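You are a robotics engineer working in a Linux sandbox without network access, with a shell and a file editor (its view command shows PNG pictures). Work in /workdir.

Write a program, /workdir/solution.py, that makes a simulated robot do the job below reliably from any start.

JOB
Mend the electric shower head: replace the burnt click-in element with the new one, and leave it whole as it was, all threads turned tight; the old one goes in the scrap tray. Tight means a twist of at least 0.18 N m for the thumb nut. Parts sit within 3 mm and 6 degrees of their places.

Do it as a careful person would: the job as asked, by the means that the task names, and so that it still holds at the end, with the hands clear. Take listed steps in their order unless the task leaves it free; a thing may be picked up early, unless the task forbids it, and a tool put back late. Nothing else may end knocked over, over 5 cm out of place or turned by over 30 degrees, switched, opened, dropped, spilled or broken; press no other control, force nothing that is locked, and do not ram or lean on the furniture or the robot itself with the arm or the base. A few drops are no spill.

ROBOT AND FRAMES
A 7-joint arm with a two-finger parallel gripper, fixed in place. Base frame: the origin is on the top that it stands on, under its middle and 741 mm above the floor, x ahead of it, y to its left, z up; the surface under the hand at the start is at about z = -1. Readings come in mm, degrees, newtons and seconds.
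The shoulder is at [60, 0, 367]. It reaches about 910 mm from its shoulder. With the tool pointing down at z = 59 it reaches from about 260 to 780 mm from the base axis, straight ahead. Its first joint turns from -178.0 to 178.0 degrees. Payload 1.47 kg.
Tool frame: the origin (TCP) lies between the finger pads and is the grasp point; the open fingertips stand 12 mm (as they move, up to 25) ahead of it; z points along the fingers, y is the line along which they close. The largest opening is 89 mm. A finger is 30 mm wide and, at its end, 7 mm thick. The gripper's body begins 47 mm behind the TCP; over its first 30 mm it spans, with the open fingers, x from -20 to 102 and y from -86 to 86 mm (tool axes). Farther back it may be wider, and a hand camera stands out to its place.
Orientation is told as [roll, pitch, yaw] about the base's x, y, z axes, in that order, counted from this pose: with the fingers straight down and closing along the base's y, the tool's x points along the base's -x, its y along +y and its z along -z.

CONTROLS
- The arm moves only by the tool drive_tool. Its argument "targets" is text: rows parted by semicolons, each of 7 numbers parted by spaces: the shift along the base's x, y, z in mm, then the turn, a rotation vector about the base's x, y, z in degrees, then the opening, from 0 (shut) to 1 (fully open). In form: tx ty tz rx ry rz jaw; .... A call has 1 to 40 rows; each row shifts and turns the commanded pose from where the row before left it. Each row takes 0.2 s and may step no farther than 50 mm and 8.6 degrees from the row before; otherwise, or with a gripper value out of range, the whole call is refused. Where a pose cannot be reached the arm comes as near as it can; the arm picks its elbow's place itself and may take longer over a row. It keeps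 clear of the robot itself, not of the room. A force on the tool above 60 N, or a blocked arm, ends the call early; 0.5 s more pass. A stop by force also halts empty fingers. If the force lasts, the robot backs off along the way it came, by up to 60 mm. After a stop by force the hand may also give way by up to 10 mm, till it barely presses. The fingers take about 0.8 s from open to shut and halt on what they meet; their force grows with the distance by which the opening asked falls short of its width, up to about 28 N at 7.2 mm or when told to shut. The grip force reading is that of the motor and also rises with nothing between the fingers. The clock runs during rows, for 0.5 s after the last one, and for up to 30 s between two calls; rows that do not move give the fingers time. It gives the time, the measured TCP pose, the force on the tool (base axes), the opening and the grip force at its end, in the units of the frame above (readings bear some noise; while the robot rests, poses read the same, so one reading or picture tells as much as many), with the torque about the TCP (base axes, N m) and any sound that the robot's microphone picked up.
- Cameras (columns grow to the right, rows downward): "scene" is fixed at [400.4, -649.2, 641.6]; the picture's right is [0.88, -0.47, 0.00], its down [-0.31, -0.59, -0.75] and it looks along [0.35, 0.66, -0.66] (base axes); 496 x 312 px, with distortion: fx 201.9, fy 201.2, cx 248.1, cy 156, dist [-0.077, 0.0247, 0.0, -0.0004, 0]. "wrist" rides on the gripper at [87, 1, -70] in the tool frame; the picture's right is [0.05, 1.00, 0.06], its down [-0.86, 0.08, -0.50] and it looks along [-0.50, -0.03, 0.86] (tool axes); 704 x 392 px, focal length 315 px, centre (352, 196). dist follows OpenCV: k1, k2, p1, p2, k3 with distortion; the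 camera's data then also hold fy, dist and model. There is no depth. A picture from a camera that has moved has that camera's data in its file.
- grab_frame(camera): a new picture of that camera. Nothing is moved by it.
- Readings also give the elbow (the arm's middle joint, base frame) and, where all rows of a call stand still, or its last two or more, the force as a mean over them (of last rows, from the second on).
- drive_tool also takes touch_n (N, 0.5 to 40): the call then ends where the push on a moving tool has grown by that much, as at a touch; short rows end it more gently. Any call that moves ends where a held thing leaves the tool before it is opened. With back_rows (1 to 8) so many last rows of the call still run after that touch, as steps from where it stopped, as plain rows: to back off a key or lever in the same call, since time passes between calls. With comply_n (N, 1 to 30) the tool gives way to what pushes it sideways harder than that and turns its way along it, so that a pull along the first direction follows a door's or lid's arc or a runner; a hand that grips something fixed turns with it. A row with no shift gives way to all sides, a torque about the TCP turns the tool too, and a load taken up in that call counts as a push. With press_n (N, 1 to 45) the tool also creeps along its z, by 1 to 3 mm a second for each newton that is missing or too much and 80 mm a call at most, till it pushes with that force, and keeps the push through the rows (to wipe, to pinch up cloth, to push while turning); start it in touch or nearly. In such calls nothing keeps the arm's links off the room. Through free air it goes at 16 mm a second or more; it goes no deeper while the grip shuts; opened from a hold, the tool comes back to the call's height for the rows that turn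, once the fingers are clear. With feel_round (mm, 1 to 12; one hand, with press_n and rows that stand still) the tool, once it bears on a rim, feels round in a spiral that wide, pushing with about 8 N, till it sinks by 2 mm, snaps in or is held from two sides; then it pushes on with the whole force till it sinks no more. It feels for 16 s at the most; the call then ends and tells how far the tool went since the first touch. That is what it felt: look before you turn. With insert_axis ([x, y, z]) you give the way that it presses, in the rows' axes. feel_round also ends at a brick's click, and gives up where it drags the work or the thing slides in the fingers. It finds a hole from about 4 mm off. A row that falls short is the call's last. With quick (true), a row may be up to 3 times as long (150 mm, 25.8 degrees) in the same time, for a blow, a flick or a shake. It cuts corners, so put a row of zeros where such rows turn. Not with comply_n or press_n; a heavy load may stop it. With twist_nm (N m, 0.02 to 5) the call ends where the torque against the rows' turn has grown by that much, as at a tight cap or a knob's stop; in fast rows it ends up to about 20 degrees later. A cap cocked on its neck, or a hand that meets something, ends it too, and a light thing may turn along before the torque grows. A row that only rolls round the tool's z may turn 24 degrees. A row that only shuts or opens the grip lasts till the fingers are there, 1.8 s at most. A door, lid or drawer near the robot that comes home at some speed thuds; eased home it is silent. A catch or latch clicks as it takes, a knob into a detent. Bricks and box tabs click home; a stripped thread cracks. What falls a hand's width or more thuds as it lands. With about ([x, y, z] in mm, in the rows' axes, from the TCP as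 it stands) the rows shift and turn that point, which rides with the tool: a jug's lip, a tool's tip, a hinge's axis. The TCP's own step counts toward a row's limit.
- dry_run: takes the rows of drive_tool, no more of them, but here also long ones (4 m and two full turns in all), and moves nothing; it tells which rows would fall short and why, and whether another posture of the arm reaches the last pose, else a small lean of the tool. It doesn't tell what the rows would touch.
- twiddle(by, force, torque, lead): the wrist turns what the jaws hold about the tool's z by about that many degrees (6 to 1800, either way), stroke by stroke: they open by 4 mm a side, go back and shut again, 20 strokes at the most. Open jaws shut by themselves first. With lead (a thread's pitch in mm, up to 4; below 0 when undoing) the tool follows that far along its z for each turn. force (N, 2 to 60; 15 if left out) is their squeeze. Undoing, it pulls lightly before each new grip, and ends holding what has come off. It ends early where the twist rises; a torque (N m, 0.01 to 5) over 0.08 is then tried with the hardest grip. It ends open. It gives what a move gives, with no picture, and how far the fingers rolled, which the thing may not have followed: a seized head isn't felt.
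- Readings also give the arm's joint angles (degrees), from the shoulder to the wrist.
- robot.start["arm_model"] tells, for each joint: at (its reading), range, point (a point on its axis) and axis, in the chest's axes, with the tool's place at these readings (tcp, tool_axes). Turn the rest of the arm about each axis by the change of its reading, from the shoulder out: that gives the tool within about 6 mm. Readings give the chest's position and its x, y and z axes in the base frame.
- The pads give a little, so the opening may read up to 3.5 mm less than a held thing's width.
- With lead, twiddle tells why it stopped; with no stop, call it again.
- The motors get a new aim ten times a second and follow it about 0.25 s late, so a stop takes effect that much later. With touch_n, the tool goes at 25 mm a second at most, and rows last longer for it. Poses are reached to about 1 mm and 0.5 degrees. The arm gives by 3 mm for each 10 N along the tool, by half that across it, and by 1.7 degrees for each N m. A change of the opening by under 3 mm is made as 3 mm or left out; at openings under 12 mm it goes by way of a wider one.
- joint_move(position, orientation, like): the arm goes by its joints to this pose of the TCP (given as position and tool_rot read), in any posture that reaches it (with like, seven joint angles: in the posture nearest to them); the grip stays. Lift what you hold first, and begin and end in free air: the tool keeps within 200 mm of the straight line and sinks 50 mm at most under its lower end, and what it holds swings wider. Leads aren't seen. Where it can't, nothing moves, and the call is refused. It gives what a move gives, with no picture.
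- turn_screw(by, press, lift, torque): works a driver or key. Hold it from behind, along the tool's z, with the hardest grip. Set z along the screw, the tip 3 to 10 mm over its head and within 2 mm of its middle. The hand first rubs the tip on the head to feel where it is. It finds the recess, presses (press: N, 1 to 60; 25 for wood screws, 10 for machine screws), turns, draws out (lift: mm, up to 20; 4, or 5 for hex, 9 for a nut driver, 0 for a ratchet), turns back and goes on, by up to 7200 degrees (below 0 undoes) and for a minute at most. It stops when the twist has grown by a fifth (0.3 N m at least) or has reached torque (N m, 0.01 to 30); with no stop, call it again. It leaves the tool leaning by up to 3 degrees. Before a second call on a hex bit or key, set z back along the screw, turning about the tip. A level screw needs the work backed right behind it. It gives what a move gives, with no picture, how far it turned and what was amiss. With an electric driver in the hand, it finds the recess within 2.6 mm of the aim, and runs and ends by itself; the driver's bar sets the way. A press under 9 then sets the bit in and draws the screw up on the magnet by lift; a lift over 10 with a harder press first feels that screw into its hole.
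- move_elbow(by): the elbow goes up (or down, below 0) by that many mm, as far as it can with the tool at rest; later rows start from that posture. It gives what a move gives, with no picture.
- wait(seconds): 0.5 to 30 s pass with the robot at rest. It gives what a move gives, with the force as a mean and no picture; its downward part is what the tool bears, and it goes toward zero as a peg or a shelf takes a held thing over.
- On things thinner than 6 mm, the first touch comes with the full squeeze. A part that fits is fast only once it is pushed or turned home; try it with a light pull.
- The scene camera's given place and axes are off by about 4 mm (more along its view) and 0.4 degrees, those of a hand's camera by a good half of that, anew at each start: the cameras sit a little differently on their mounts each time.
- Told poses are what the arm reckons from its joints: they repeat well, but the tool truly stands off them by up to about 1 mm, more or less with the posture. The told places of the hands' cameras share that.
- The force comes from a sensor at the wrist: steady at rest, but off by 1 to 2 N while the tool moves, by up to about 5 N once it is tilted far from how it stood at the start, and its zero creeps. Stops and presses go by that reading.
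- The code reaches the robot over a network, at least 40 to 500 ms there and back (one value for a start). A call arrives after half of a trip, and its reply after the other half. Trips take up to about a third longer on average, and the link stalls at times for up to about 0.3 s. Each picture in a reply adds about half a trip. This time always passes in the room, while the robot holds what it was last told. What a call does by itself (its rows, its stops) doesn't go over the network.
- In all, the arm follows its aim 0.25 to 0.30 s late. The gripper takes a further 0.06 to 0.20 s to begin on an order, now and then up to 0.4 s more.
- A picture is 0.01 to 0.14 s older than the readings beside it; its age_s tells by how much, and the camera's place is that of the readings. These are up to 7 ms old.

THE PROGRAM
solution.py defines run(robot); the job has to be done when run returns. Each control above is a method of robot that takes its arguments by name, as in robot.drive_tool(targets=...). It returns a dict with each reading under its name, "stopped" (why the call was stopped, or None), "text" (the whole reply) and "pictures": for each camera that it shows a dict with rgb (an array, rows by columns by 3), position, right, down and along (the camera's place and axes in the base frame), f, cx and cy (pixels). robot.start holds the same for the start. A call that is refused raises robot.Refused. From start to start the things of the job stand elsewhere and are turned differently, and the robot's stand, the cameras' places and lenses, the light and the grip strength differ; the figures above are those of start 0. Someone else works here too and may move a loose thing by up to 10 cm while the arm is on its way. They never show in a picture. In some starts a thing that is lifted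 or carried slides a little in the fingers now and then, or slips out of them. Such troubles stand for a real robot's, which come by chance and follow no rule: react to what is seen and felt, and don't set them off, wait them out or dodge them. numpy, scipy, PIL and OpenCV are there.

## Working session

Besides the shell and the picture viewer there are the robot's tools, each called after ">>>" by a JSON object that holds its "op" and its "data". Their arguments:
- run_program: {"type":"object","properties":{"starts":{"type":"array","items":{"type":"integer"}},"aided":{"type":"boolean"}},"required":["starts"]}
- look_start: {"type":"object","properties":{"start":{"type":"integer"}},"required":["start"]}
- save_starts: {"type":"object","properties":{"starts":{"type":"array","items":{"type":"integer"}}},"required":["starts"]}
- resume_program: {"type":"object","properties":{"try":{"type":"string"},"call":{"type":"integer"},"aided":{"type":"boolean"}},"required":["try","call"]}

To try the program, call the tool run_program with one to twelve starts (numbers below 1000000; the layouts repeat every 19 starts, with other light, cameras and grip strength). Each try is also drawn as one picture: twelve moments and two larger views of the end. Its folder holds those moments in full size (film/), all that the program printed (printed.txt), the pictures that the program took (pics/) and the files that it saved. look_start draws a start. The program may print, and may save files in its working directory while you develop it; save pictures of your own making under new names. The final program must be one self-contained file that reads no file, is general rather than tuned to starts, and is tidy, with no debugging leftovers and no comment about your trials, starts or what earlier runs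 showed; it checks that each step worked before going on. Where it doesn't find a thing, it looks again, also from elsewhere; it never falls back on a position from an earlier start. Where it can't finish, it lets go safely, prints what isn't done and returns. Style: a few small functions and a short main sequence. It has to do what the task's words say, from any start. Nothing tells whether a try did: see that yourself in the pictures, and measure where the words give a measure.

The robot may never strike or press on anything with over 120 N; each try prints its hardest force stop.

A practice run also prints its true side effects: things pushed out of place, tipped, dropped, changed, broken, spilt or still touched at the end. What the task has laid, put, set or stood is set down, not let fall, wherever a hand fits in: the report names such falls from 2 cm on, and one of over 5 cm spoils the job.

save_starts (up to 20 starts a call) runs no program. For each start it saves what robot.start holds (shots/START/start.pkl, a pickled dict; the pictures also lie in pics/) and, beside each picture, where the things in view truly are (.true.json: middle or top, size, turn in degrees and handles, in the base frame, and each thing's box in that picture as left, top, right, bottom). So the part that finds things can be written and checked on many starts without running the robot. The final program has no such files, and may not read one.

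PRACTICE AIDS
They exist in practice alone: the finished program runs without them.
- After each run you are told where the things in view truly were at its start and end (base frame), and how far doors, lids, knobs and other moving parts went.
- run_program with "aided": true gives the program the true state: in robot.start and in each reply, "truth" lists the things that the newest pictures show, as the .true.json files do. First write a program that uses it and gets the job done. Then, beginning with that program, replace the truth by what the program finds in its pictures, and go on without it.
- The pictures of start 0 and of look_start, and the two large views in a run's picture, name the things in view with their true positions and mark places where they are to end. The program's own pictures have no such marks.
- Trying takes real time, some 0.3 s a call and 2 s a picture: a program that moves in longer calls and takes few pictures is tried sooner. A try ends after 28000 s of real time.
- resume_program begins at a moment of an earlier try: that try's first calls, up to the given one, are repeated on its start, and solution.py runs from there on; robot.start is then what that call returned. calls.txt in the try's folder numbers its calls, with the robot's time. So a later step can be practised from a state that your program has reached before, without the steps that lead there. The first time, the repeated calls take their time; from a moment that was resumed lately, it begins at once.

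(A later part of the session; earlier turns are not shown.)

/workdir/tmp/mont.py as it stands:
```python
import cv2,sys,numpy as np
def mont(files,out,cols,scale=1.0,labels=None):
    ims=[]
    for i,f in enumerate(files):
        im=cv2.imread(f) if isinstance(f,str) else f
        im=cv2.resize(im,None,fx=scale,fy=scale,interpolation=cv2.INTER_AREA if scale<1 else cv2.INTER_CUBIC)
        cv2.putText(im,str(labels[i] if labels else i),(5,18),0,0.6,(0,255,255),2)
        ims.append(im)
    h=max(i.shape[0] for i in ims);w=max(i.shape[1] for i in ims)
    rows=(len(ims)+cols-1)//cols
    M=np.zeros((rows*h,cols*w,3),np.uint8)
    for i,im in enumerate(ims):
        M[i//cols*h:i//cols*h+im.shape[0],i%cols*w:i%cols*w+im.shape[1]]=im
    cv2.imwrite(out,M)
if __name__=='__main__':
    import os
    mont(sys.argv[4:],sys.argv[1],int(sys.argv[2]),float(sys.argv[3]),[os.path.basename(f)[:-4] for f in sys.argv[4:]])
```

View /workdir/tmp/m1.png

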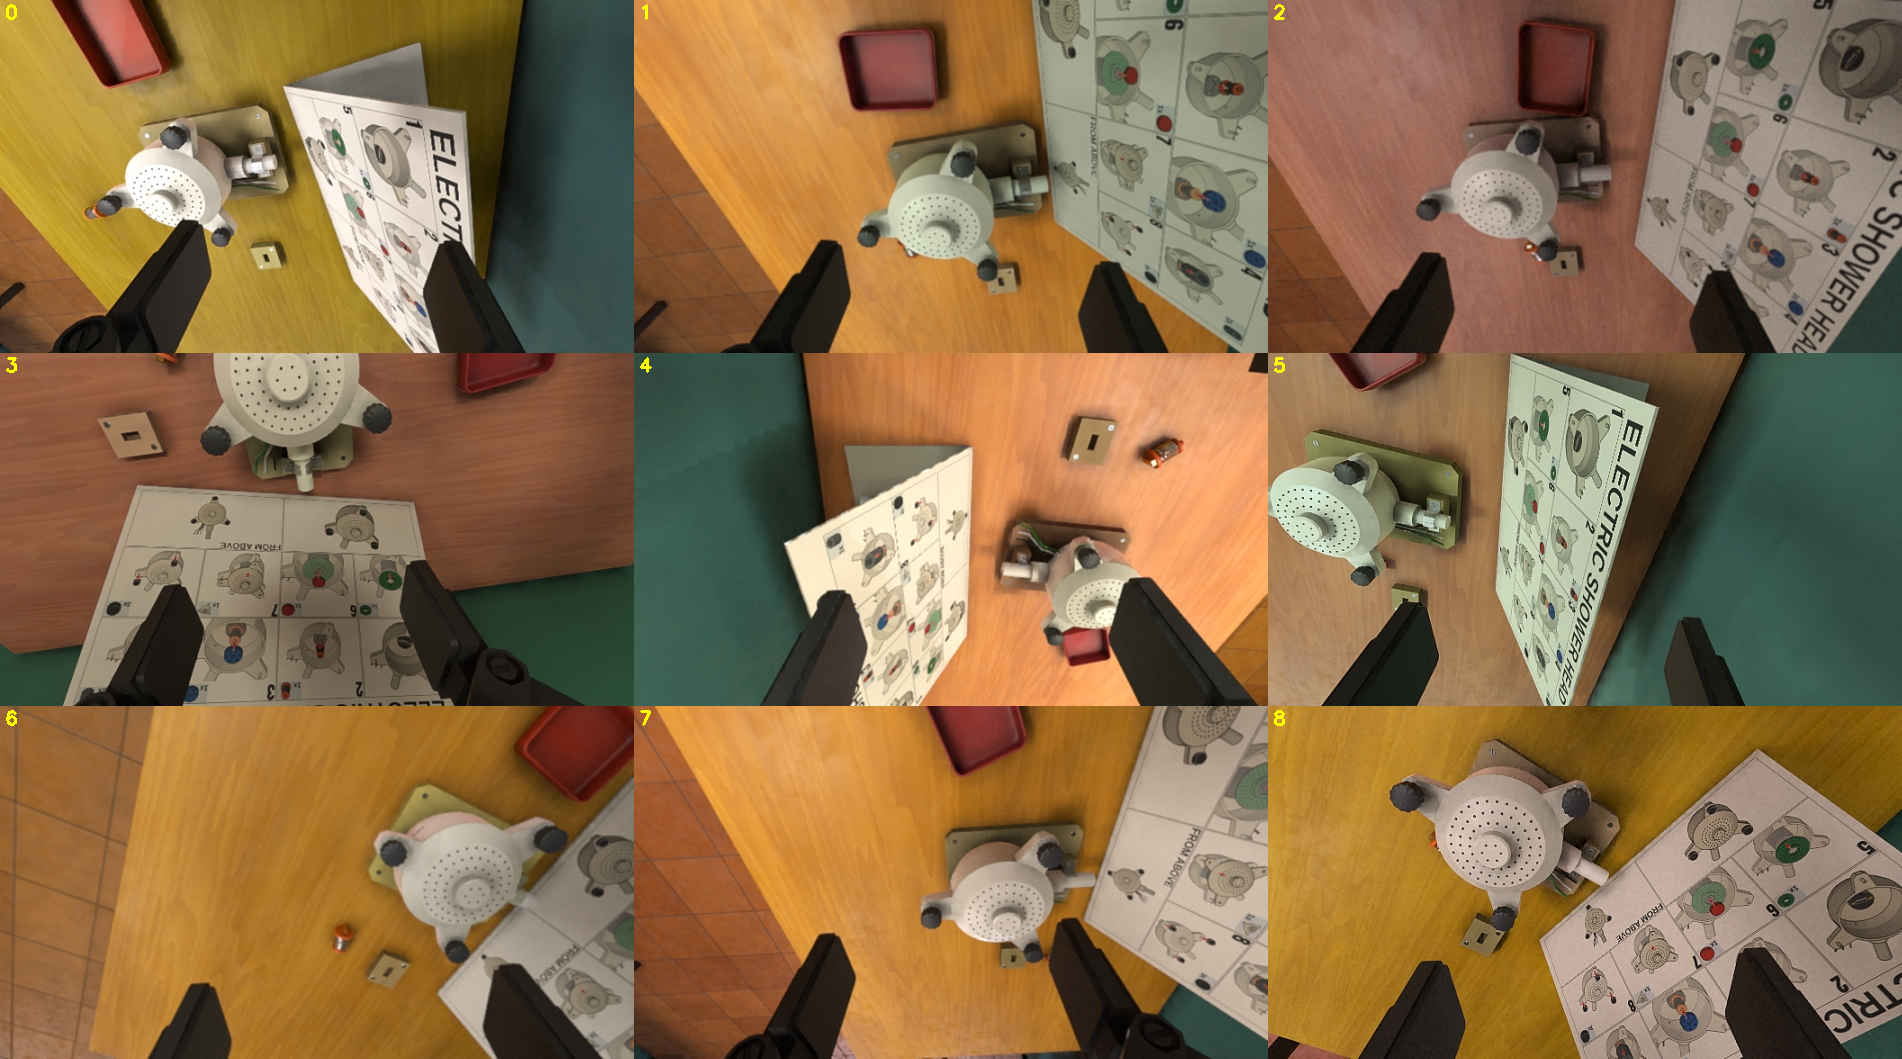

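View /workdir/tmp/m2.png

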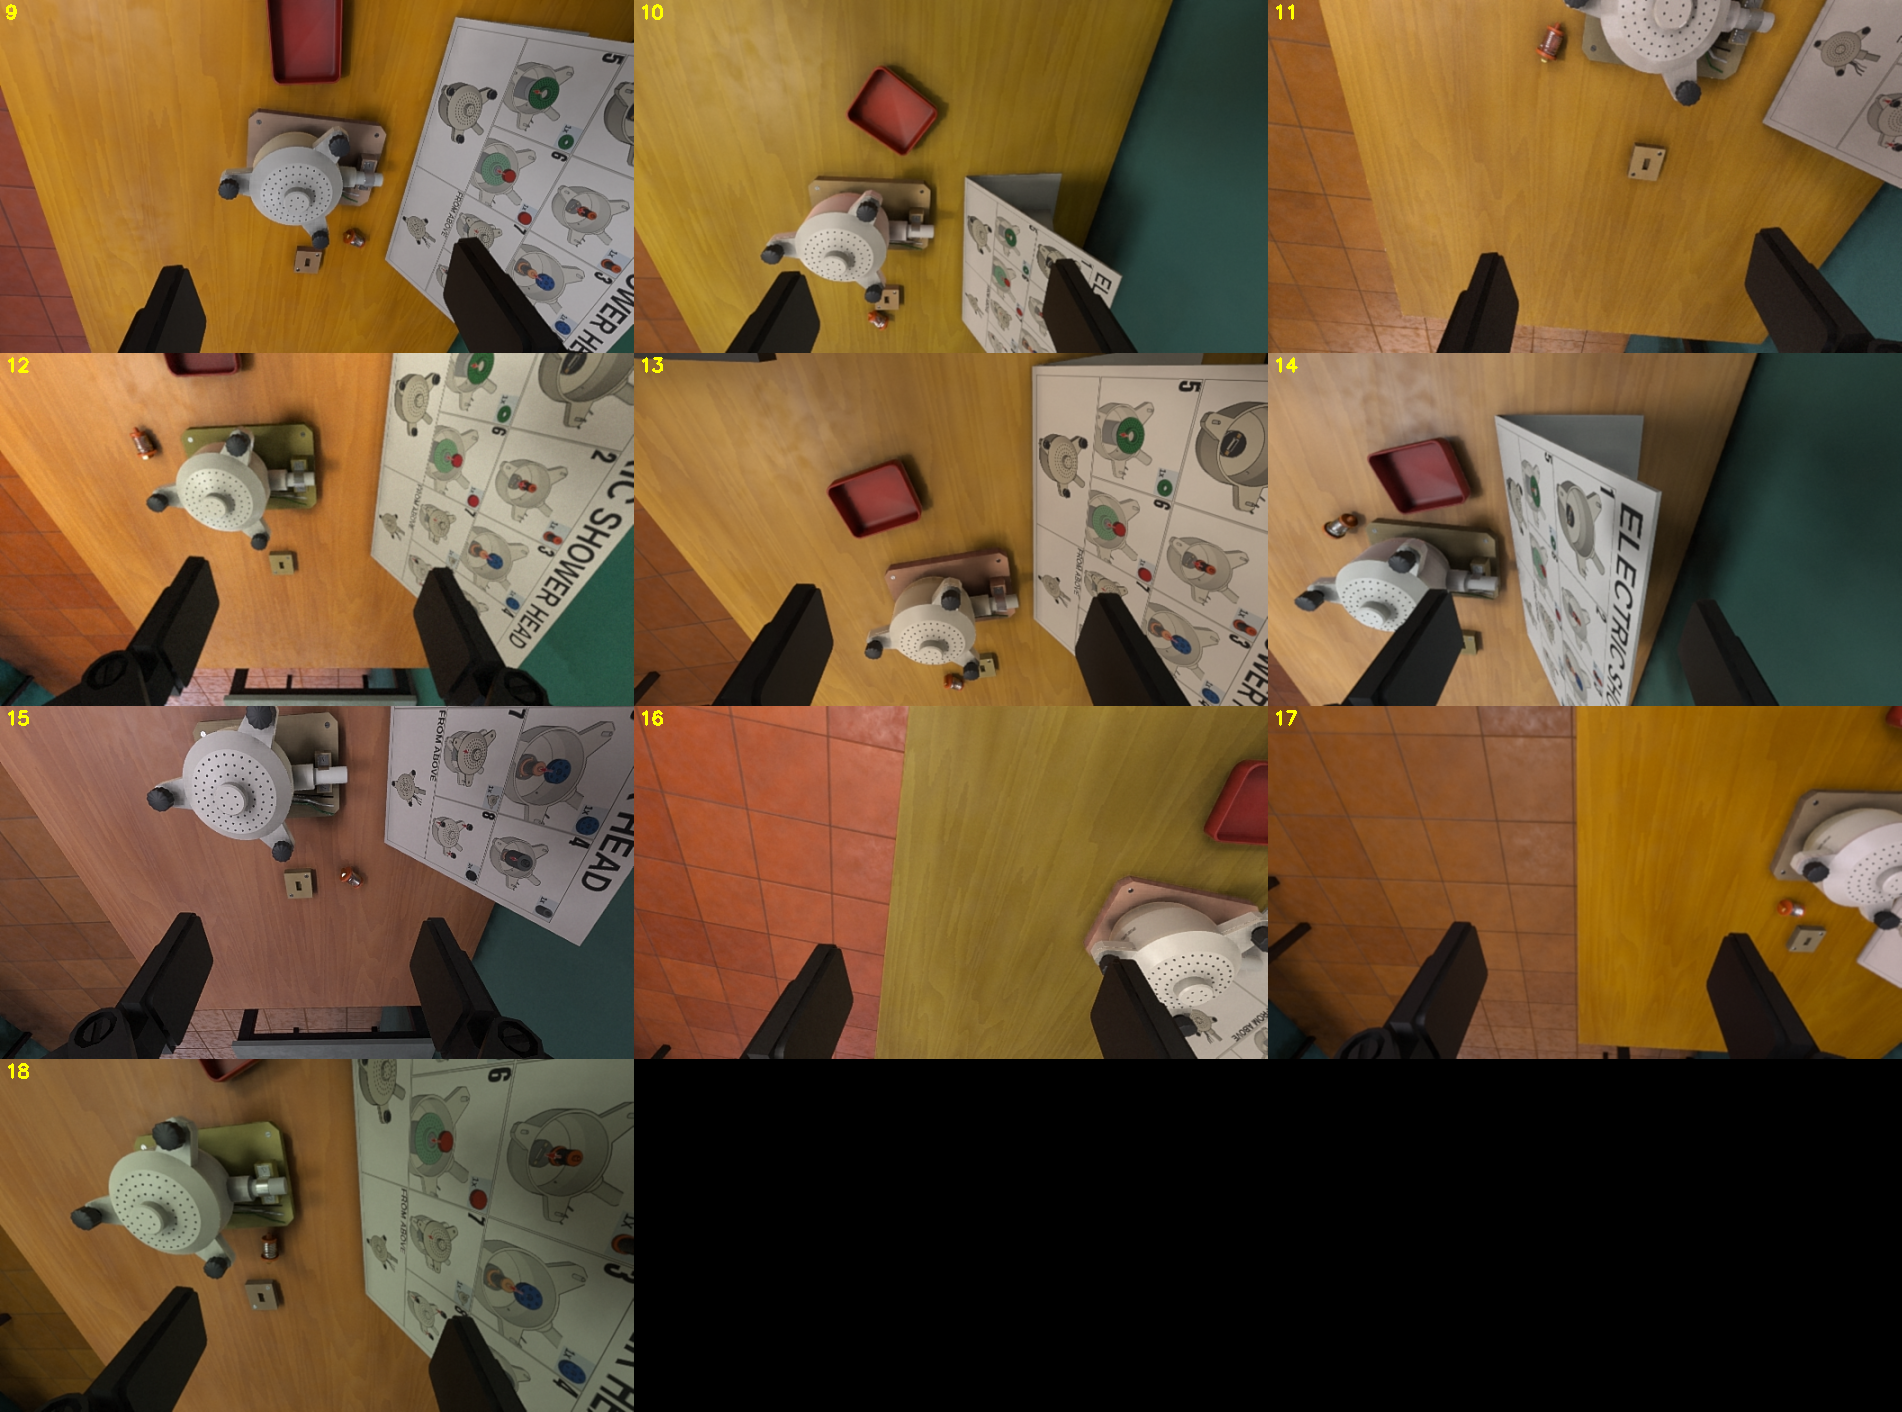

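View /workdir/tmp/m3.png

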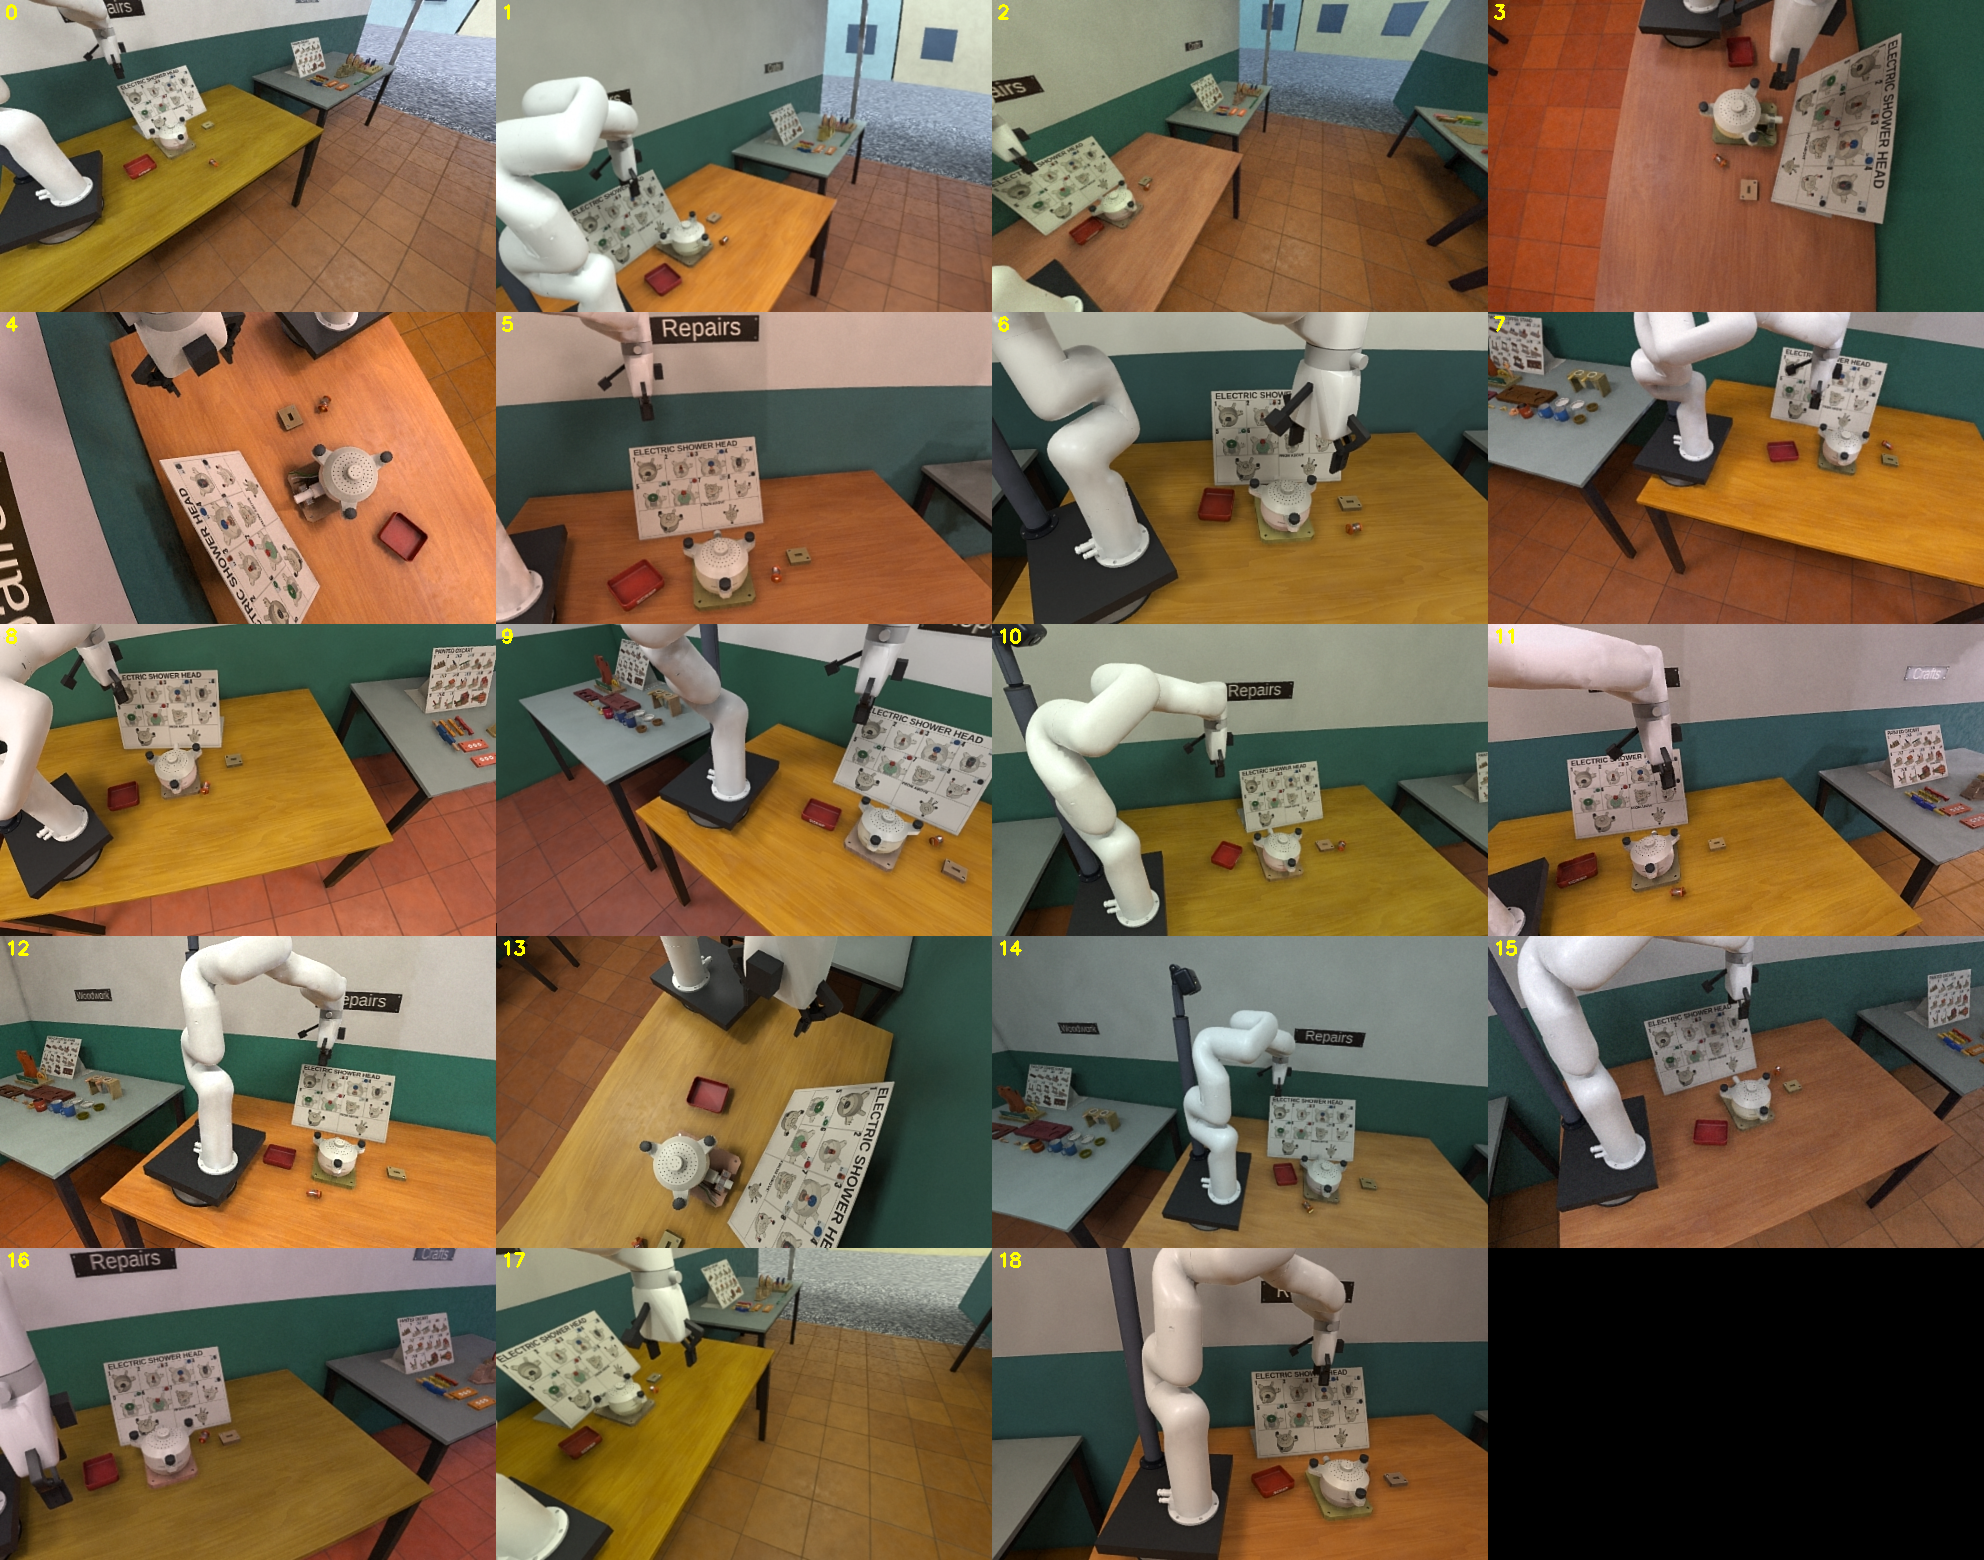

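```bash
cd /workdir; mkdir -p dev; cat > dev/lib0.py <<'E'
import numpy as np, cv2, pickle
from scipy.spatial.transform import Rotation as Rot
R0=np.diag([-1.,1,-1])
def Rz(a): return Rot.from_euler('z',a,degrees=True).as_matrix()
def Ry(a): return Rot.from_euler('y',a,degrees=True).as_matrix()
def Rx(a): return Rot.from_euler('x',a,degrees=True).as_matrix()
def down(yaw,pitch=0): return Rz(yaw)@Ry(pitch)@R0
class Arm:
    def __init__(s,robot):
        s.r=robot; s.last=robot.start; s.jaw=min(1,s.last['width']/88.8); s.truth={}
        s.note(robot.start)
    def note(s,r):
        if 'position' in r: s.last=r
        if r.get('truth'):
            t=r['truth']
            s.rawtruth=t
        return r
    @property
    def p(s): return np.array(s.last['position'],float)
    @property
    def R(s): return Rot.from_euler('xyz',s.last['tool_rot'],degrees=True).as_matrix()@R0
    def show(s,tag=''):
        r=s.last
        print(tag,'t',r['time'],'p',r['position'],'rot',r['tool_rot'],'F',r['wrist_force'],'T',r['wrist_torque'],'w',r['width'],'g',r['gripper_force'],'j7',r['joint angles'][6],'stop',r['stopped'], [ (k,v) for k,v in r.items() if k not in ('time','position','tool_rot','wrist_force','wrist_torque','width','gripper_force','joint angles','stopped','text','pictures','truth','elbow','chest position','chest axes','arm_model')])
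    def rows(s,rows,**k):
        t=';'.join(' '.join('%.3f'%v for v in r) for r in rows)
        return s.note(s.r.drive_tool(targets=t,**k))
    def go(s,p=None,R=None,jaw=None,step=40,astep=8,hold=0,**k):
        if jaw is not None: s.jaw=jaw
        d=np.zeros(3) if p is None else np.array(p,float)-s.p
        rv=np.zeros(3) if R is None else Rot.from_matrix(R@s.R.T).as_rotvec(degrees=True)
        n=int(max(1,np.ceil(np.linalg.norm(d)/step),np.ceil(np.linalg.norm(rv)/astep)))
        n=min(n,40-hold)
        return s.rows([[*(d/n),*(rv/n),s.jaw]]*n+[[0]*6+[s.jaw]]*hold,**k)
    def by(s,d,**k): return s.go(s.p+np.array(d,float),**k)
    def grip(s,mm,n=1):
        s.jaw=float(np.clip(mm/88.8,0,1)); return s.rows([[0]*6+[s.jaw]]*n)
    def pic(s,cam='wrist'):
        r=s.r.grab_frame(camera=cam); s.note(r); return r['pictures'][cam]
    def look(s,target,yaw,pitch,dist):
        R=down(yaw,pitch); al=R@np.array([-0.5,0,0.866]); c=np.array(target)-al*dist
        s.go(c-R@np.array([87,1,-70.]),R,hold=1); s.show('look')
        return s.pic()
    def things(s,name=None):
        t=s.rawtruth
        if isinstance(t,dict):
            t=t['things'] if 'things' in t else sum([(v['things'] if isinstance(v,dict) else v) for v in t.values()],[])
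        return [x for x in t if name is None or x['name']==name]
E
cat > dev/e1.py <<'E'
def run(robot):
    a=Arm(robot)
    print(robot.start['truth'])
    r=a.go([400,250,350],down(60)); print(r.keys(), r['text'], r['pictures'].keys())
    c=np.array([485,507-30,129.]); u=Rz(20)@[1,0,0]
    a.look(c,110,-10,330)
    r=robot.grab_frame(camera='scene'); print(r.keys(), r['text'])
    for du in (-110,0,110):
        a.look(c+u*du+[0,0,20],110,-10,230)
    a.go([460,200,300],down(0))
    a.look([458,193,110],0,30,250)
    a.look([458,193,110],0,0,250)
    a.go([540,0,250],down(0))
    a.look([572,-3,12],0,30,170)
    a.look([572,-3,12],24,0,170)
    a.look([572,-3,12],-66,0,170)
    a.look([572,-3,12],24,0,170)
    a.look([572,-3,12],114,0,170)
    print(a.rawtruth)
E
cat dev/lib0.py dev/e1.py > solution.py
```

```text
(no output)
```

>>> {"op": "run_program", "data": {"starts": [0], "aided": true}}

```text
start 0: the program ran to its end; ended at 27 s after 26 calls; force stops 0; side effects: none; picture: runs/003_start0/film.png
truly, at the start (base frame, mm): spray plate middle [458.0, 193.0, 113.0], turned 14.0 degrees; new element middle [572.0, -3.0, 12.0], turned -66.0 degrees; thumb nut middle [475.0, 124.0, 108.0], turned 142.0 degrees; thumb nut middle [518.0, 274.0, 108.0], turned 14.0 degrees; thumb nut middle [367.0, 237.0, 108.0], turned -135.0 degrees; scrap tray top [270.0, 131.0, 3.0], turned 17.0 degrees; leaflet middle [485.0, 507.0, 129.0], turned 20.0 degrees; scrap tray middle [270.0, 131.0, 14.0], turned 17.0 degrees
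truly, at the end (base frame, mm): new element middle [572.0, -3.0, 12.0], turned -66.0 degrees
mm and 5.0 degrees)'), ("joints allow a turn about the tool's z of", [350.0, 0.0])]
look t 12.4 p [498.3, 192.9, 256.4] rot [0.3, 30.1, 0.0] F [-0.3, 0.0, -0.2] T [0.0, -0.03, 0.01] w 88.8 g 0.0 j7 -110.4 stop None [("joints allow a turn about the tool's z of", [320.0, -60.0])]
look t 14.1 p [419.4, 191.4, 256.0] rot [-0.1, -0.3, 0.3] F [0.1, 0.0, 0.1] T [0.01, 0.01, 0.0] w 88.8 g 0.0 j7 -97.2 stop None [("joints allow a turn about the tool's z of", [280.0, -70.0])]
look t 17.8 p [612.3, -2.3, 77.8] rot [0.0, 30.1, -0.1] F [-0.2, -0.2, -0.2] T [0.05, -0.01, -0.01] w 88.8 g 0.0 j7 -151.9 stop None [("joints allow a turn about the tool's z of", [320.0, -20.0])]
look t 19.6 p [574.5, -3.8, 89.7] rot [0.0, 0.2, 24.0] F [0.0, 0.0, -0.2] T [0.01, -0.01, 0.0] w 88.8 g 0.1 j7 -159.1 stop None [("joints allow a turn about the tool's z of", [330.0, -10.0])]
look t 22.9 p [571.9, -5.1, 89.6] rot [-0.1, -0.1, -66.0] F [0.2, 0.1, -0.1] T [-0.01, 0.03, 0.0] w 88.8 g 0.1 j7 -69.0 stop None [("joints allow a turn about the tool's z of", [240.0, -100.0])]
look t 26.1 p [574.2, -1.8, 89.8] rot [0.0, -0.1, 24.2] F [0.2, -0.2, 0.0] T [0.02, 0.03, 0.01] w 88.8 g 0.2 j7 -158.7 stop None [("joints allow a turn about the tool's z of", [330.0, -10.0])]
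look t 27.4 p [573.8, -3.3, 89.6] rot [-0.1, 0.0, 40.8] F [0.1, 0.1, 0.1] T [0.0, 0.01, 0.0] w 88.8 g 0.0 j7 -175.3 stop None [('out of reach, approached as far as the arm can', 'row 3 (row 3: joint 7 at its end (1 is at the shoulder); short by 0.0 mm and 6.0 degrees)'), ("joints allow a turn about the tool's z of", [350.0, 0.0])]
[{'name': 'spray plate', 'centre': [458.0, 193.0, 113.0], 'size': [186.0, 168.0, 40.0], 'yaw': 14.0, 'tilt': 0, 'foot_top_z': [93.0, 133.0]}, {'name': 'new element', 'centre': [572.0, -3.0, 12.0], 'size': [28.0, 28.0, 50.0], 'yaw': -66.0, 'tilt': 94, 'foot_top_z': [-4.0, 28.0]}, {'name': 'thumb nut', 'centre': [475.0, 124.0, 108.0], 'size': [25.0, 25.0, 20.0], 'yaw': 142.0, 'tilt': 0, 'foot_top_z': [98.0, 118.0]}, {'name': 'thumb nut', 'centre': [518.0, 274.0, 108.0], 'size': [25.0, 25.0, 20.0], 'yaw': 14.0, 'tilt': 0, 'foot_top_z': [97.0, 118.0]}, {'name': 'thumb nut', 'centre': [367.0, 237.0, 108.0], 'size': [25.0, 25.0, 20.0], 'yaw': -135.0, 'tilt': 0, 'foot_top_z': [98.0, 118.0]}, {'name': 'scrap tray', 'top': [270.0, 131.0, 3.0], 'size': [113.0, 91.0], 'yaw': 17.0}, {'name': 'scrap tray', 'centre': [270.0, 131.0, 14.0], 'size': [119.0, 97.0, 29.0], 'yaw': 17.0, 'tilt': 0, 'foot_top_z': [-1.0, 28.0]}]
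```

```bash
cd /workdir; ls runs/003_start0 runs/003_start0/pics; head -c 5000 runs/003_start0/printed.txt | tail -c 4000; cat runs/003_start0/calls.txt | cut -c1-200 | head
```

```text
runs/003_start0:
calls.txt
film
film.png
pics
printed.txt
solution.py

runs/003_start0/pics:
000_scene.json
000_scene.png
000_wrist.json
000_wrist.png
004_wrist.json
004_wrist.png
005_scene.json
005_scene.png
007_wrist.json
007_wrist.png
009_wrist.json
009_wrist.png
011_wrist.json
011_wrist.png
015_wrist.json
015_wrist.png
017_wrist.json
017_wrist.png
021_wrist.json
021_wrist.png
023_wrist.json
023_wrist.png
026_wrist.json
026_wrist.png
028_wrist.json
028_wrist.png
030_wrist.json
030_wrist.png
0], 'yaw': 17.0, 'tilt': 0, 'foot_top_z': [-1.0, 28.0]}]
dict_keys(['stopped', 'text', 'time', 'position', 'tool_rot', 'wrist_force', 'wrist_torque', 'width', 'gripper_force', 'joint angles', 'elbow', "joints allow a turn about the tool's z of", 'chest position', 'chest axes', 'truth', 'pictures']) time: 4.0
position: [401.0, 249.9, 349.6]
tool_rot: [0.2, -0.2, 60.0]
wrist_force: [0.4, 0.4, -0.4]
wrist_torque: [-0.06, 0.07, 0.0]
width: 88.8
gripper_force: 0.0
joint angles: [-42.2, 70.0, 115.9, 118.0, -59.6, 101.4, -156.4]
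elbow: [290.0, -145.1, 489.1]
joints allow a turn about the tool's z of: [360.0, -20.0]
chest position: [0.1, 0.1, 366.7]
chest axes: [[1.0, 0.0, 0.0], [0.0, 1.0, 0.0], [0.0, 0.0, 1.0]] dict_keys([])
look t 5.4 p [453.4, 301.6, 339.6] rot [1.2, -4.2, 81.4] F [0.0, 0.1, 0.1] T [-0.01, 0.0, 0.01] w 88.8 g 0.1 j7 -175.4 stop None [('out of reach, approached as far as the arm can', 'row 4 (row 4: joint 7 at its end (1 is at the shoulder); short by 25.0 mm and 7.0 degrees)'), ("joints allow a turn about the tool's z of", [360.0, 0.0])]
dict_keys(['stopped', 'text', 'taken', 'truth', 'pictures']) taken
look t 6.3 p [452.1, 302.8, 339.1] rot [1.1, -4.2, 81.8] F [0.0, 0.1, -0.2] T [-0.01, 0.0, 0.0] w 88.8 g 0.1 j7 -175.3 stop None [('out of reach, approached as far as the arm can', 'row 1 (row 1: joint 7 at its end (1 is at the shoulder); short by 29.0 mm and 7.0 degrees)'), ("joints allow a turn about the tool's z of", [350.0, 0.0])]
look t 7.2 p [452.3, 302.8, 339.1] rot [1.1, -4.2, 81.8] F [0.0, 0.1, -0.1] T [-0.02, 0.0, 0.0] w 88.8 g 0.0 j7 -175.2 stop None [('out of reach, approached as far as the arm can', 'row 1 (row 1: joint 7 at its end (1 is at the shoulder); short by 38.0 mm and 7.0 degrees)'), ("joints allow a turn about the tool's z of", [350.0, 0.0])]
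look t 8.0 p [453.3, 304.7, 337.1] rot [1.1, -4.1, 81.8] F [0.0, 0.1, -0.1] T [-0.02, 0.0, 0.0] w 88.8 g 0.0 j7 -175.4 stop None [('out of reach, approached as far as the arm can', 'row 1 (row 1: joint 7 at its end (1 is at the shoulder); short by 38.0 mm and 5.0 degrees)'), ("joints allow a turn about the tool's z of", [350.0, 0.0])]
look t 12.4 p [498.3, 192.9, 256.4] rot [0.3, 30.1, 0.0] F [-0.3, 0.0, -0.2] T [0.0, -0.03, 0.01] w 88.8 g 0.0 j7 -110.4 stop None [("joints allow a turn about the tool's z of", [320.0, -60.0])]
look t 14.1 p [419.4, 191.4, 256.0] rot [-0.1, -0.3, 0.3] F [0.1, 0.0, 0.1] T [0.01, 0.01, 0.0] w 88.8 g 0.0 j7 -97.2 stop None [("joints allow a turn about the tool's z of", [280.0, -70.0])]
look t 17.8 p [612.3, -2.3, 77.8] rot [0.0, 30.1, -0.1] F [-0.2, -0.2, -0.2] T [0.05, -0.01, -0.01] w 88.8 g 0.0 j7 -151.9 stop None [("joints allow a turn about the tool's z of", [320.0, -20.0])]
look t 19.6 p [574.5, -3.8, 89.7] rot [0.0, 0.2, 24.0] F [0.0, 0.0, -0.2] T [0.01, -0.01, 0.0] w 88.8 g 0.1 j7 -159.1 stop None [("joints allow a turn about the tool's z of", [330.0, -10.0])]
look t 22.9 p [571.9, -5.1, 89.6] rot [-0.1, -0.1, -66.0] F [0.2, 0.1, -0.1] T [-0.01, 0.03, 0.0] w 88.8 g 0.1 j7 -69.0 stop None [("joints allow a turn about the tool's z of", [240.0, -100.0])]
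look t 26.1 p [574.2, -1.8, 89.8] rot [0.0, -0.1, 24.2] F [0.2, -0.2, 0.0] T [0.02, 0.03, 0.01] w 88.8 g 0.2 j7 -158.7 stop None [("joints allow a turn about the tool's z of", [330.0, -10.0])]
look t 27.4 p [573.8, -3.3, 89.6] rot [-0.1, 0.0, 40.8] F [0.1, 0.1, 0.1] T [0.0, 0.01, 0.0] w 88.8 g 0.0 j7 -175.3 stop None [('out of reach, approached as far as the arm can', 'row 3 (row 3: joint 7 at its end (1 is at the shoulder); short by 0.0 mm and 6.0 degrees)'), ("joints allow a turn about the tool's z of", [350.0, 0.0])]
[{'name': 'spray plate', 'centre': [458.0, 193.0, 113.0], 'size': [186.0, 168.0, 40.0], 'yaw': 14.0, 'tilt': 0, 'foot_top_z': [93.0, 133.0]}, {'name': 'new element', 'centre': [572.0, -3.0, 12.0], 'size': [28.0, 28.0, 50.0], 'yaw': -66.0, 'tilt': 94, 'foot_top_z': [-4.0, 28.0]}, {'name': 'thumb nut', 'centre': [475.0, 124.0, 108.0], 'size': [25.0, 25.0, 20.01 4.0 s drive_tool
2 5.4 s drive_tool
3 5.5 s grab_frame
4 5.6 s grab_frame
5 6.3 s drive_tool
6 6.4 s grab_frame
7 7.2 s drive_tool
8 7.2 s grab_frame
9 8.0 s drive_tool
10 8.1 s grab_frame
```

```bash
cd /workdir/runs/003_start0/pics; python3 ../../../tmp/mont.py ../../../tmp/m1.png 2 1.3 004_wrist.png 015_wrist.png 017_wrist.png 021_wrist.png 023_wrist.png 026_wrist.png
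```

```text
(no output)
```

View /workdir/tmp/m1.png

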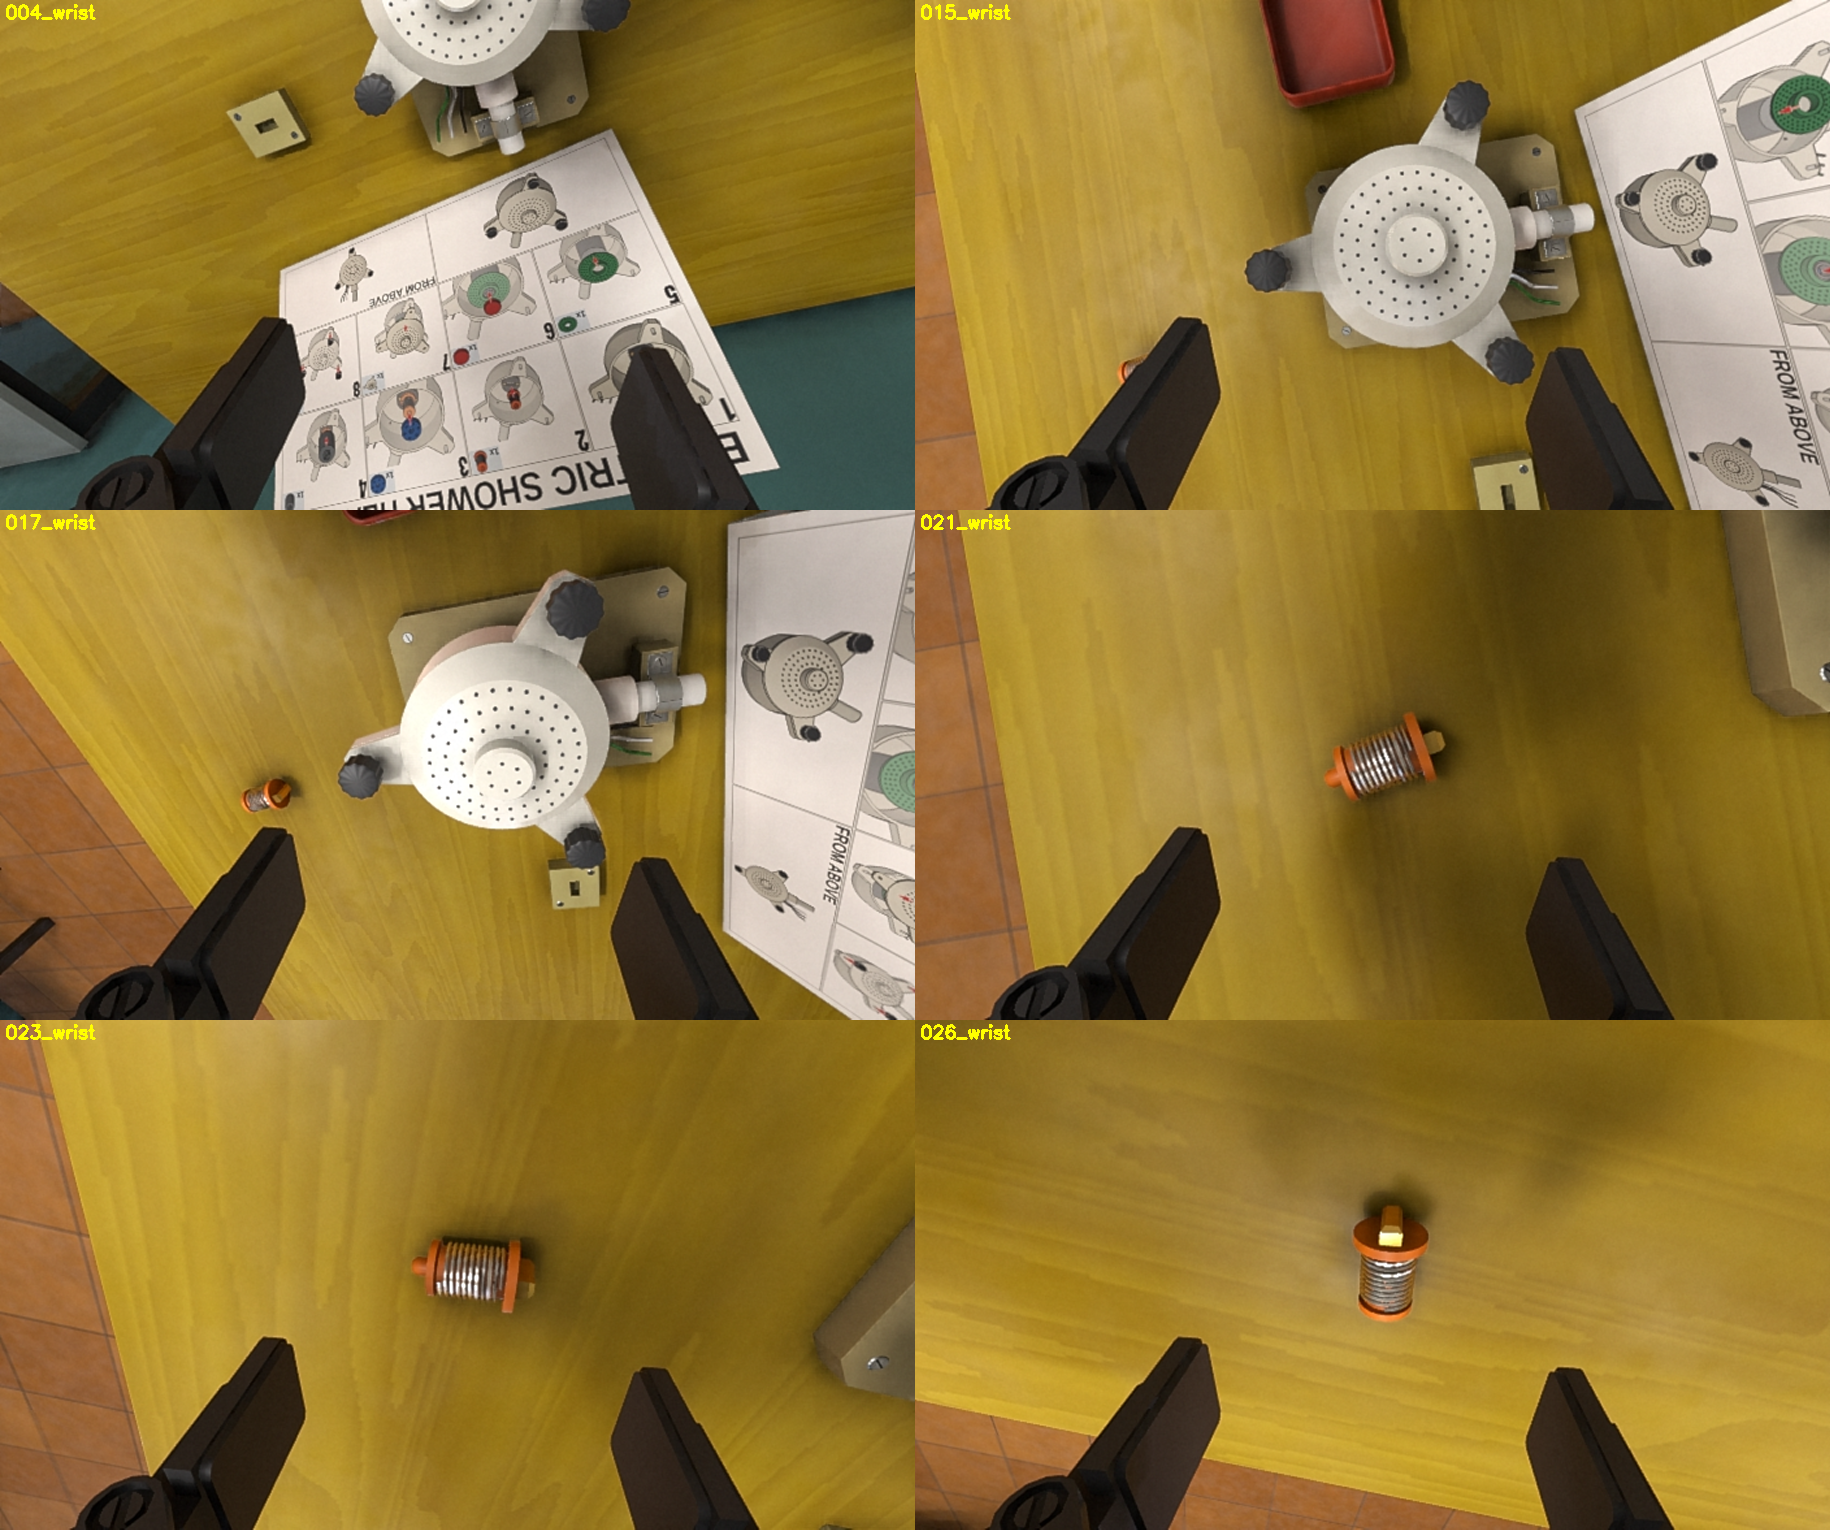

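```bash
cd /workdir; python3 - <<'E'
s=open('dev/lib0.py').read()
s=s.replace("'arm_model')])","'arm_model',\"joints allow a turn about the tool's z of\")])")
s+='''    def jm(s,p,R,like=None):
        e=Rot.from_matrix(R@R0.T).as_euler('xyz',degrees=True)
        if like is None:
            az=np.degrees(np.arctan2(p[1],p[0]-60)); like=[az,10,0,110,0,60,(az-e[2])%360-180]
        return s.note(s.r.joint_move(position=[float(v) for v in p],orientation=[float(v) for v in e],like=[float(v) for v in like]))
'''
open('dev/lib0.py','w').write(s)
E
cat > dev/e1.py <<'E'
def run(robot):
    a=Arm(robot)
    a.jm([450,280,340],down(110)); a.show(); print(a.last['joint angles'])
    c=np.array([485,507-20,129.]); u=Rz(20)@[1,0,0]
    for du in (-120,0,120):
        a.look(c+u*du+[0,0,40],110,-10,200)
    a.go([400,237,280],down(180)); 
    a.go([367,237,170],down(200),jaw=45/88.8,hold=1); a.pic()
    a.go([367,237,130],down(200),hold=1); a.show(); a.pic()
    a.grip(0); a.show('shut'); a.pic()
    a.by([0,0,20]); a.by([0,0,-30],touch_n=3,step=3); a.show('touch top')
    a.by([0,0,10]); a.grip(45)
    a.go([367,237,122],down(200),hold=1,touch_n=5); a.show('around'); a.pic()
    r=a.note(robot.twiddle(by=-720,force=30,torque=0.6,lead=-1.0)); print(r['text']); a.pic()
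    print(a.things('thumb nut'))
E
sed -i 's/a.go(\[367,237,130\]/a.go([367,237,150]/; s/a.by(\[0,0,20\]); a.by(\[0,0,-30\]/a.by([0,0,-30]/' dev/e1.py
cat dev/lib0.py dev/e1.py > solution.py
```

```text
(no output)
```

>>> {"op": "run_program", "data": {"starts": [0], "aided": true}}

```text
start 0: the program ran to its end; ended at 74 s after 21 calls; force stops 0; side effects: the hand isn't clear of sh nut2; sh nut2 was turned back after it was tightened; picture: runs/004_start0/film.png
truly, at the start (base frame, mm): spray plate middle [458.0, 193.0, 113.0], turned 14.0 degrees; new element middle [572.0, -3.0, 12.0], turned -66.0 degrees; thumb nut middle [475.0, 124.0, 108.0], turned 142.0 degrees; thumb nut middle [518.0, 274.0, 108.0], turned 14.0 degrees; thumb nut middle [367.0, 237.0, 108.0], turned -135.0 degrees; scrap tray top [270.0, 131.0, 3.0], turned 17.0 degrees; leaflet middle [485.0, 507.0, 129.0], turned 20.0 degrees; scrap tray middle [270.0, 131.0, 14.0], turned 17.0 degrees
truly, at the end (base frame, mm): spray plate middle [458.0, 192.0, 113.0], turned 14.0 degrees; new element middle [572.0, -3.0, 12.0], turned -66.0 degrees; thumb nut middle [475.0, 124.0, 108.0], turned 142.0 degrees; thumb nut middle [518.0, 274.0, 108.0], turned 14.0 degrees; thumb nut middle [367.0, 237.0, 110.0], turned -135.0 degrees; scrap tray top [270.0, 131.0, 3.0], turned 17.0 degrees; scrap tray middle [270.0, 131.0, 14.0], turned 17.0 degrees; leaflet middle [485.0, 507.0, 129.0], turned 20.0 degrees
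 t 5.2 p [450.2, 279.8, 339.8] rot [0.2, -0.1, 109.9] F [0.0, 0.0, 0.1] T [0.0, -0.01, 0.0] w 88.8 g 0.0 j7 105.5 stop None []
[40.1, 1.7, -4.6, 112.9, 0.3, 65.6, 105.5]
look t 6.9 p [383.4, 417.7, 268.2] rot [0.0, -9.9, 110.0] F [-0.1, 0.0, -0.3] T [0.0, -0.01, -0.01] w 88.8 g 0.1 j7 112.9 stop None []
look t 8.6 p [496.8, 458.4, 268.2] rot [-0.1, -10.0, 110.1] F [-0.2, 0.3, 0.0] T [-0.04, -0.03, 0.0] w 88.8 g 0.0 j7 109.8 stop None []
look t 10.1 p [592.2, 492.7, 267.5] rot [0.0, -10.0, 110.0] F [0.0, 0.3, 0.0] T [-0.05, 0.0, 0.0] w 88.8 g 0.0 j7 110.0 stop None [('out of reach, approached as far as the arm can', 'row 3 (row 3: the arm is stretched; short by 18.0 mm and 0.0 degrees)')]
 t 15.2 p [366.7, 237.4, 150.2] rot [0.0, -0.2, -160.1] F [0.0, -0.1, 0.0] T [0.02, 0.0, 0.0] w 45.2 g 0.0 j7 18.9 stop None []
shut t 16.7 p [366.6, 237.4, 150.2] rot [0.0, -0.2, -160.1] F [0.0, -0.1, 0.0] T [0.01, 0.0, 0.0] w 0.0 g 17.9 j7 18.9 stop None [('mean force', [0.04, -0.07, -0.03])]
touch top t 18.1 p [367.3, 237.0, 142.8] rot [0.0, -0.2, -160.1] F [-0.2, -0.2, 0.4] T [0.03, -0.01, 0.0] w 0.0 g 18.2 j7 19.2 stop stopped in row 4: the force on the tool changed by as much as was asked; the commanded pose now lies on the row's line, as far along as the tool got [('stopped in row 4', "the force on the tool changed by as much as was asked; the commanded pose now lies on the row's line, as far along as the tool got")]
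around t 22.3 p [367.1, 236.9, 122.0] rot [0.0, -0.1, -160.1] F [0.1, 0.0, 0.3] T [0.0, 0.02, 0.0] w 44.4 g 0.1 j7 20.6 stop None []
time: 73.5
position: [367.1, 237.2, 124.8]
tool_rot: [-0.3, 0.7, 20.6]
wrist_force: [0.0, 0.2, -0.1]
mean force: [0.09, 0.22, -0.09]
wrist_torque: [-0.02, 0.0, 0.0]
width: 37.2
gripper_force: 0.0
joint angles: [-18.4, 15.8, 52.9, 144.4, -26.8, 29.3, -143.3]
elbow: [177.9, 5.0, 640.0]
chest position: [0.1, 0.1, 366.7]
chest axes: [[1.0, 0.0, 0.0], [0.0, 1.0, 0.0], [0.0, 0.0, 1.0]]
fingers rolled: -720.0
strokes: 5
[{'name': 'thumb nut', 'centre': [475.0, 124.0, 108.0], 'size': [25.0, 25.0, 20.0], 'yaw': 142.0, 'tilt': 0, 'foot_top_z': [98.0, 118.0]}, {'name': 'thumb nut', 'centre': [518.0, 274.0, 108.0], 'size': [25.0, 25.0, 20.0], 'yaw': 14.0, 'tilt': 0, 'foot_top_z': [97.0, 118.0]}, {'name': 'thumb nut', 'centre': [367.0, 237.0, 110.0], 'size': [25.0, 25.0, 20.0], 'yaw': -135.0, 'tilt': 0, 'foot_top_z': [100.0, 120.0]}]
```

```bash
cd /workdir/runs/004_start0/pics; ls *.png; python3 - <<'E'
import cv2,glob,sys
sys.path.insert(0,'/workdir/tmp')
from mont import mont
f=sorted(glob.glob('*wrist.png'))[1:]
mont([cv2.rotate(cv2.imread(x),cv2.ROTATE_180) for x in f[:3]]+[f[-1]],'/workdir/tmp/m1.png',2,1.4)
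E
```

```text
000_scene.png
000_wrist.png
004_wrist.png
006_wrist.png
008_wrist.png
012_wrist.png
014_wrist.png
016_wrist.png
022_wrist.png
025_wrist.png
```

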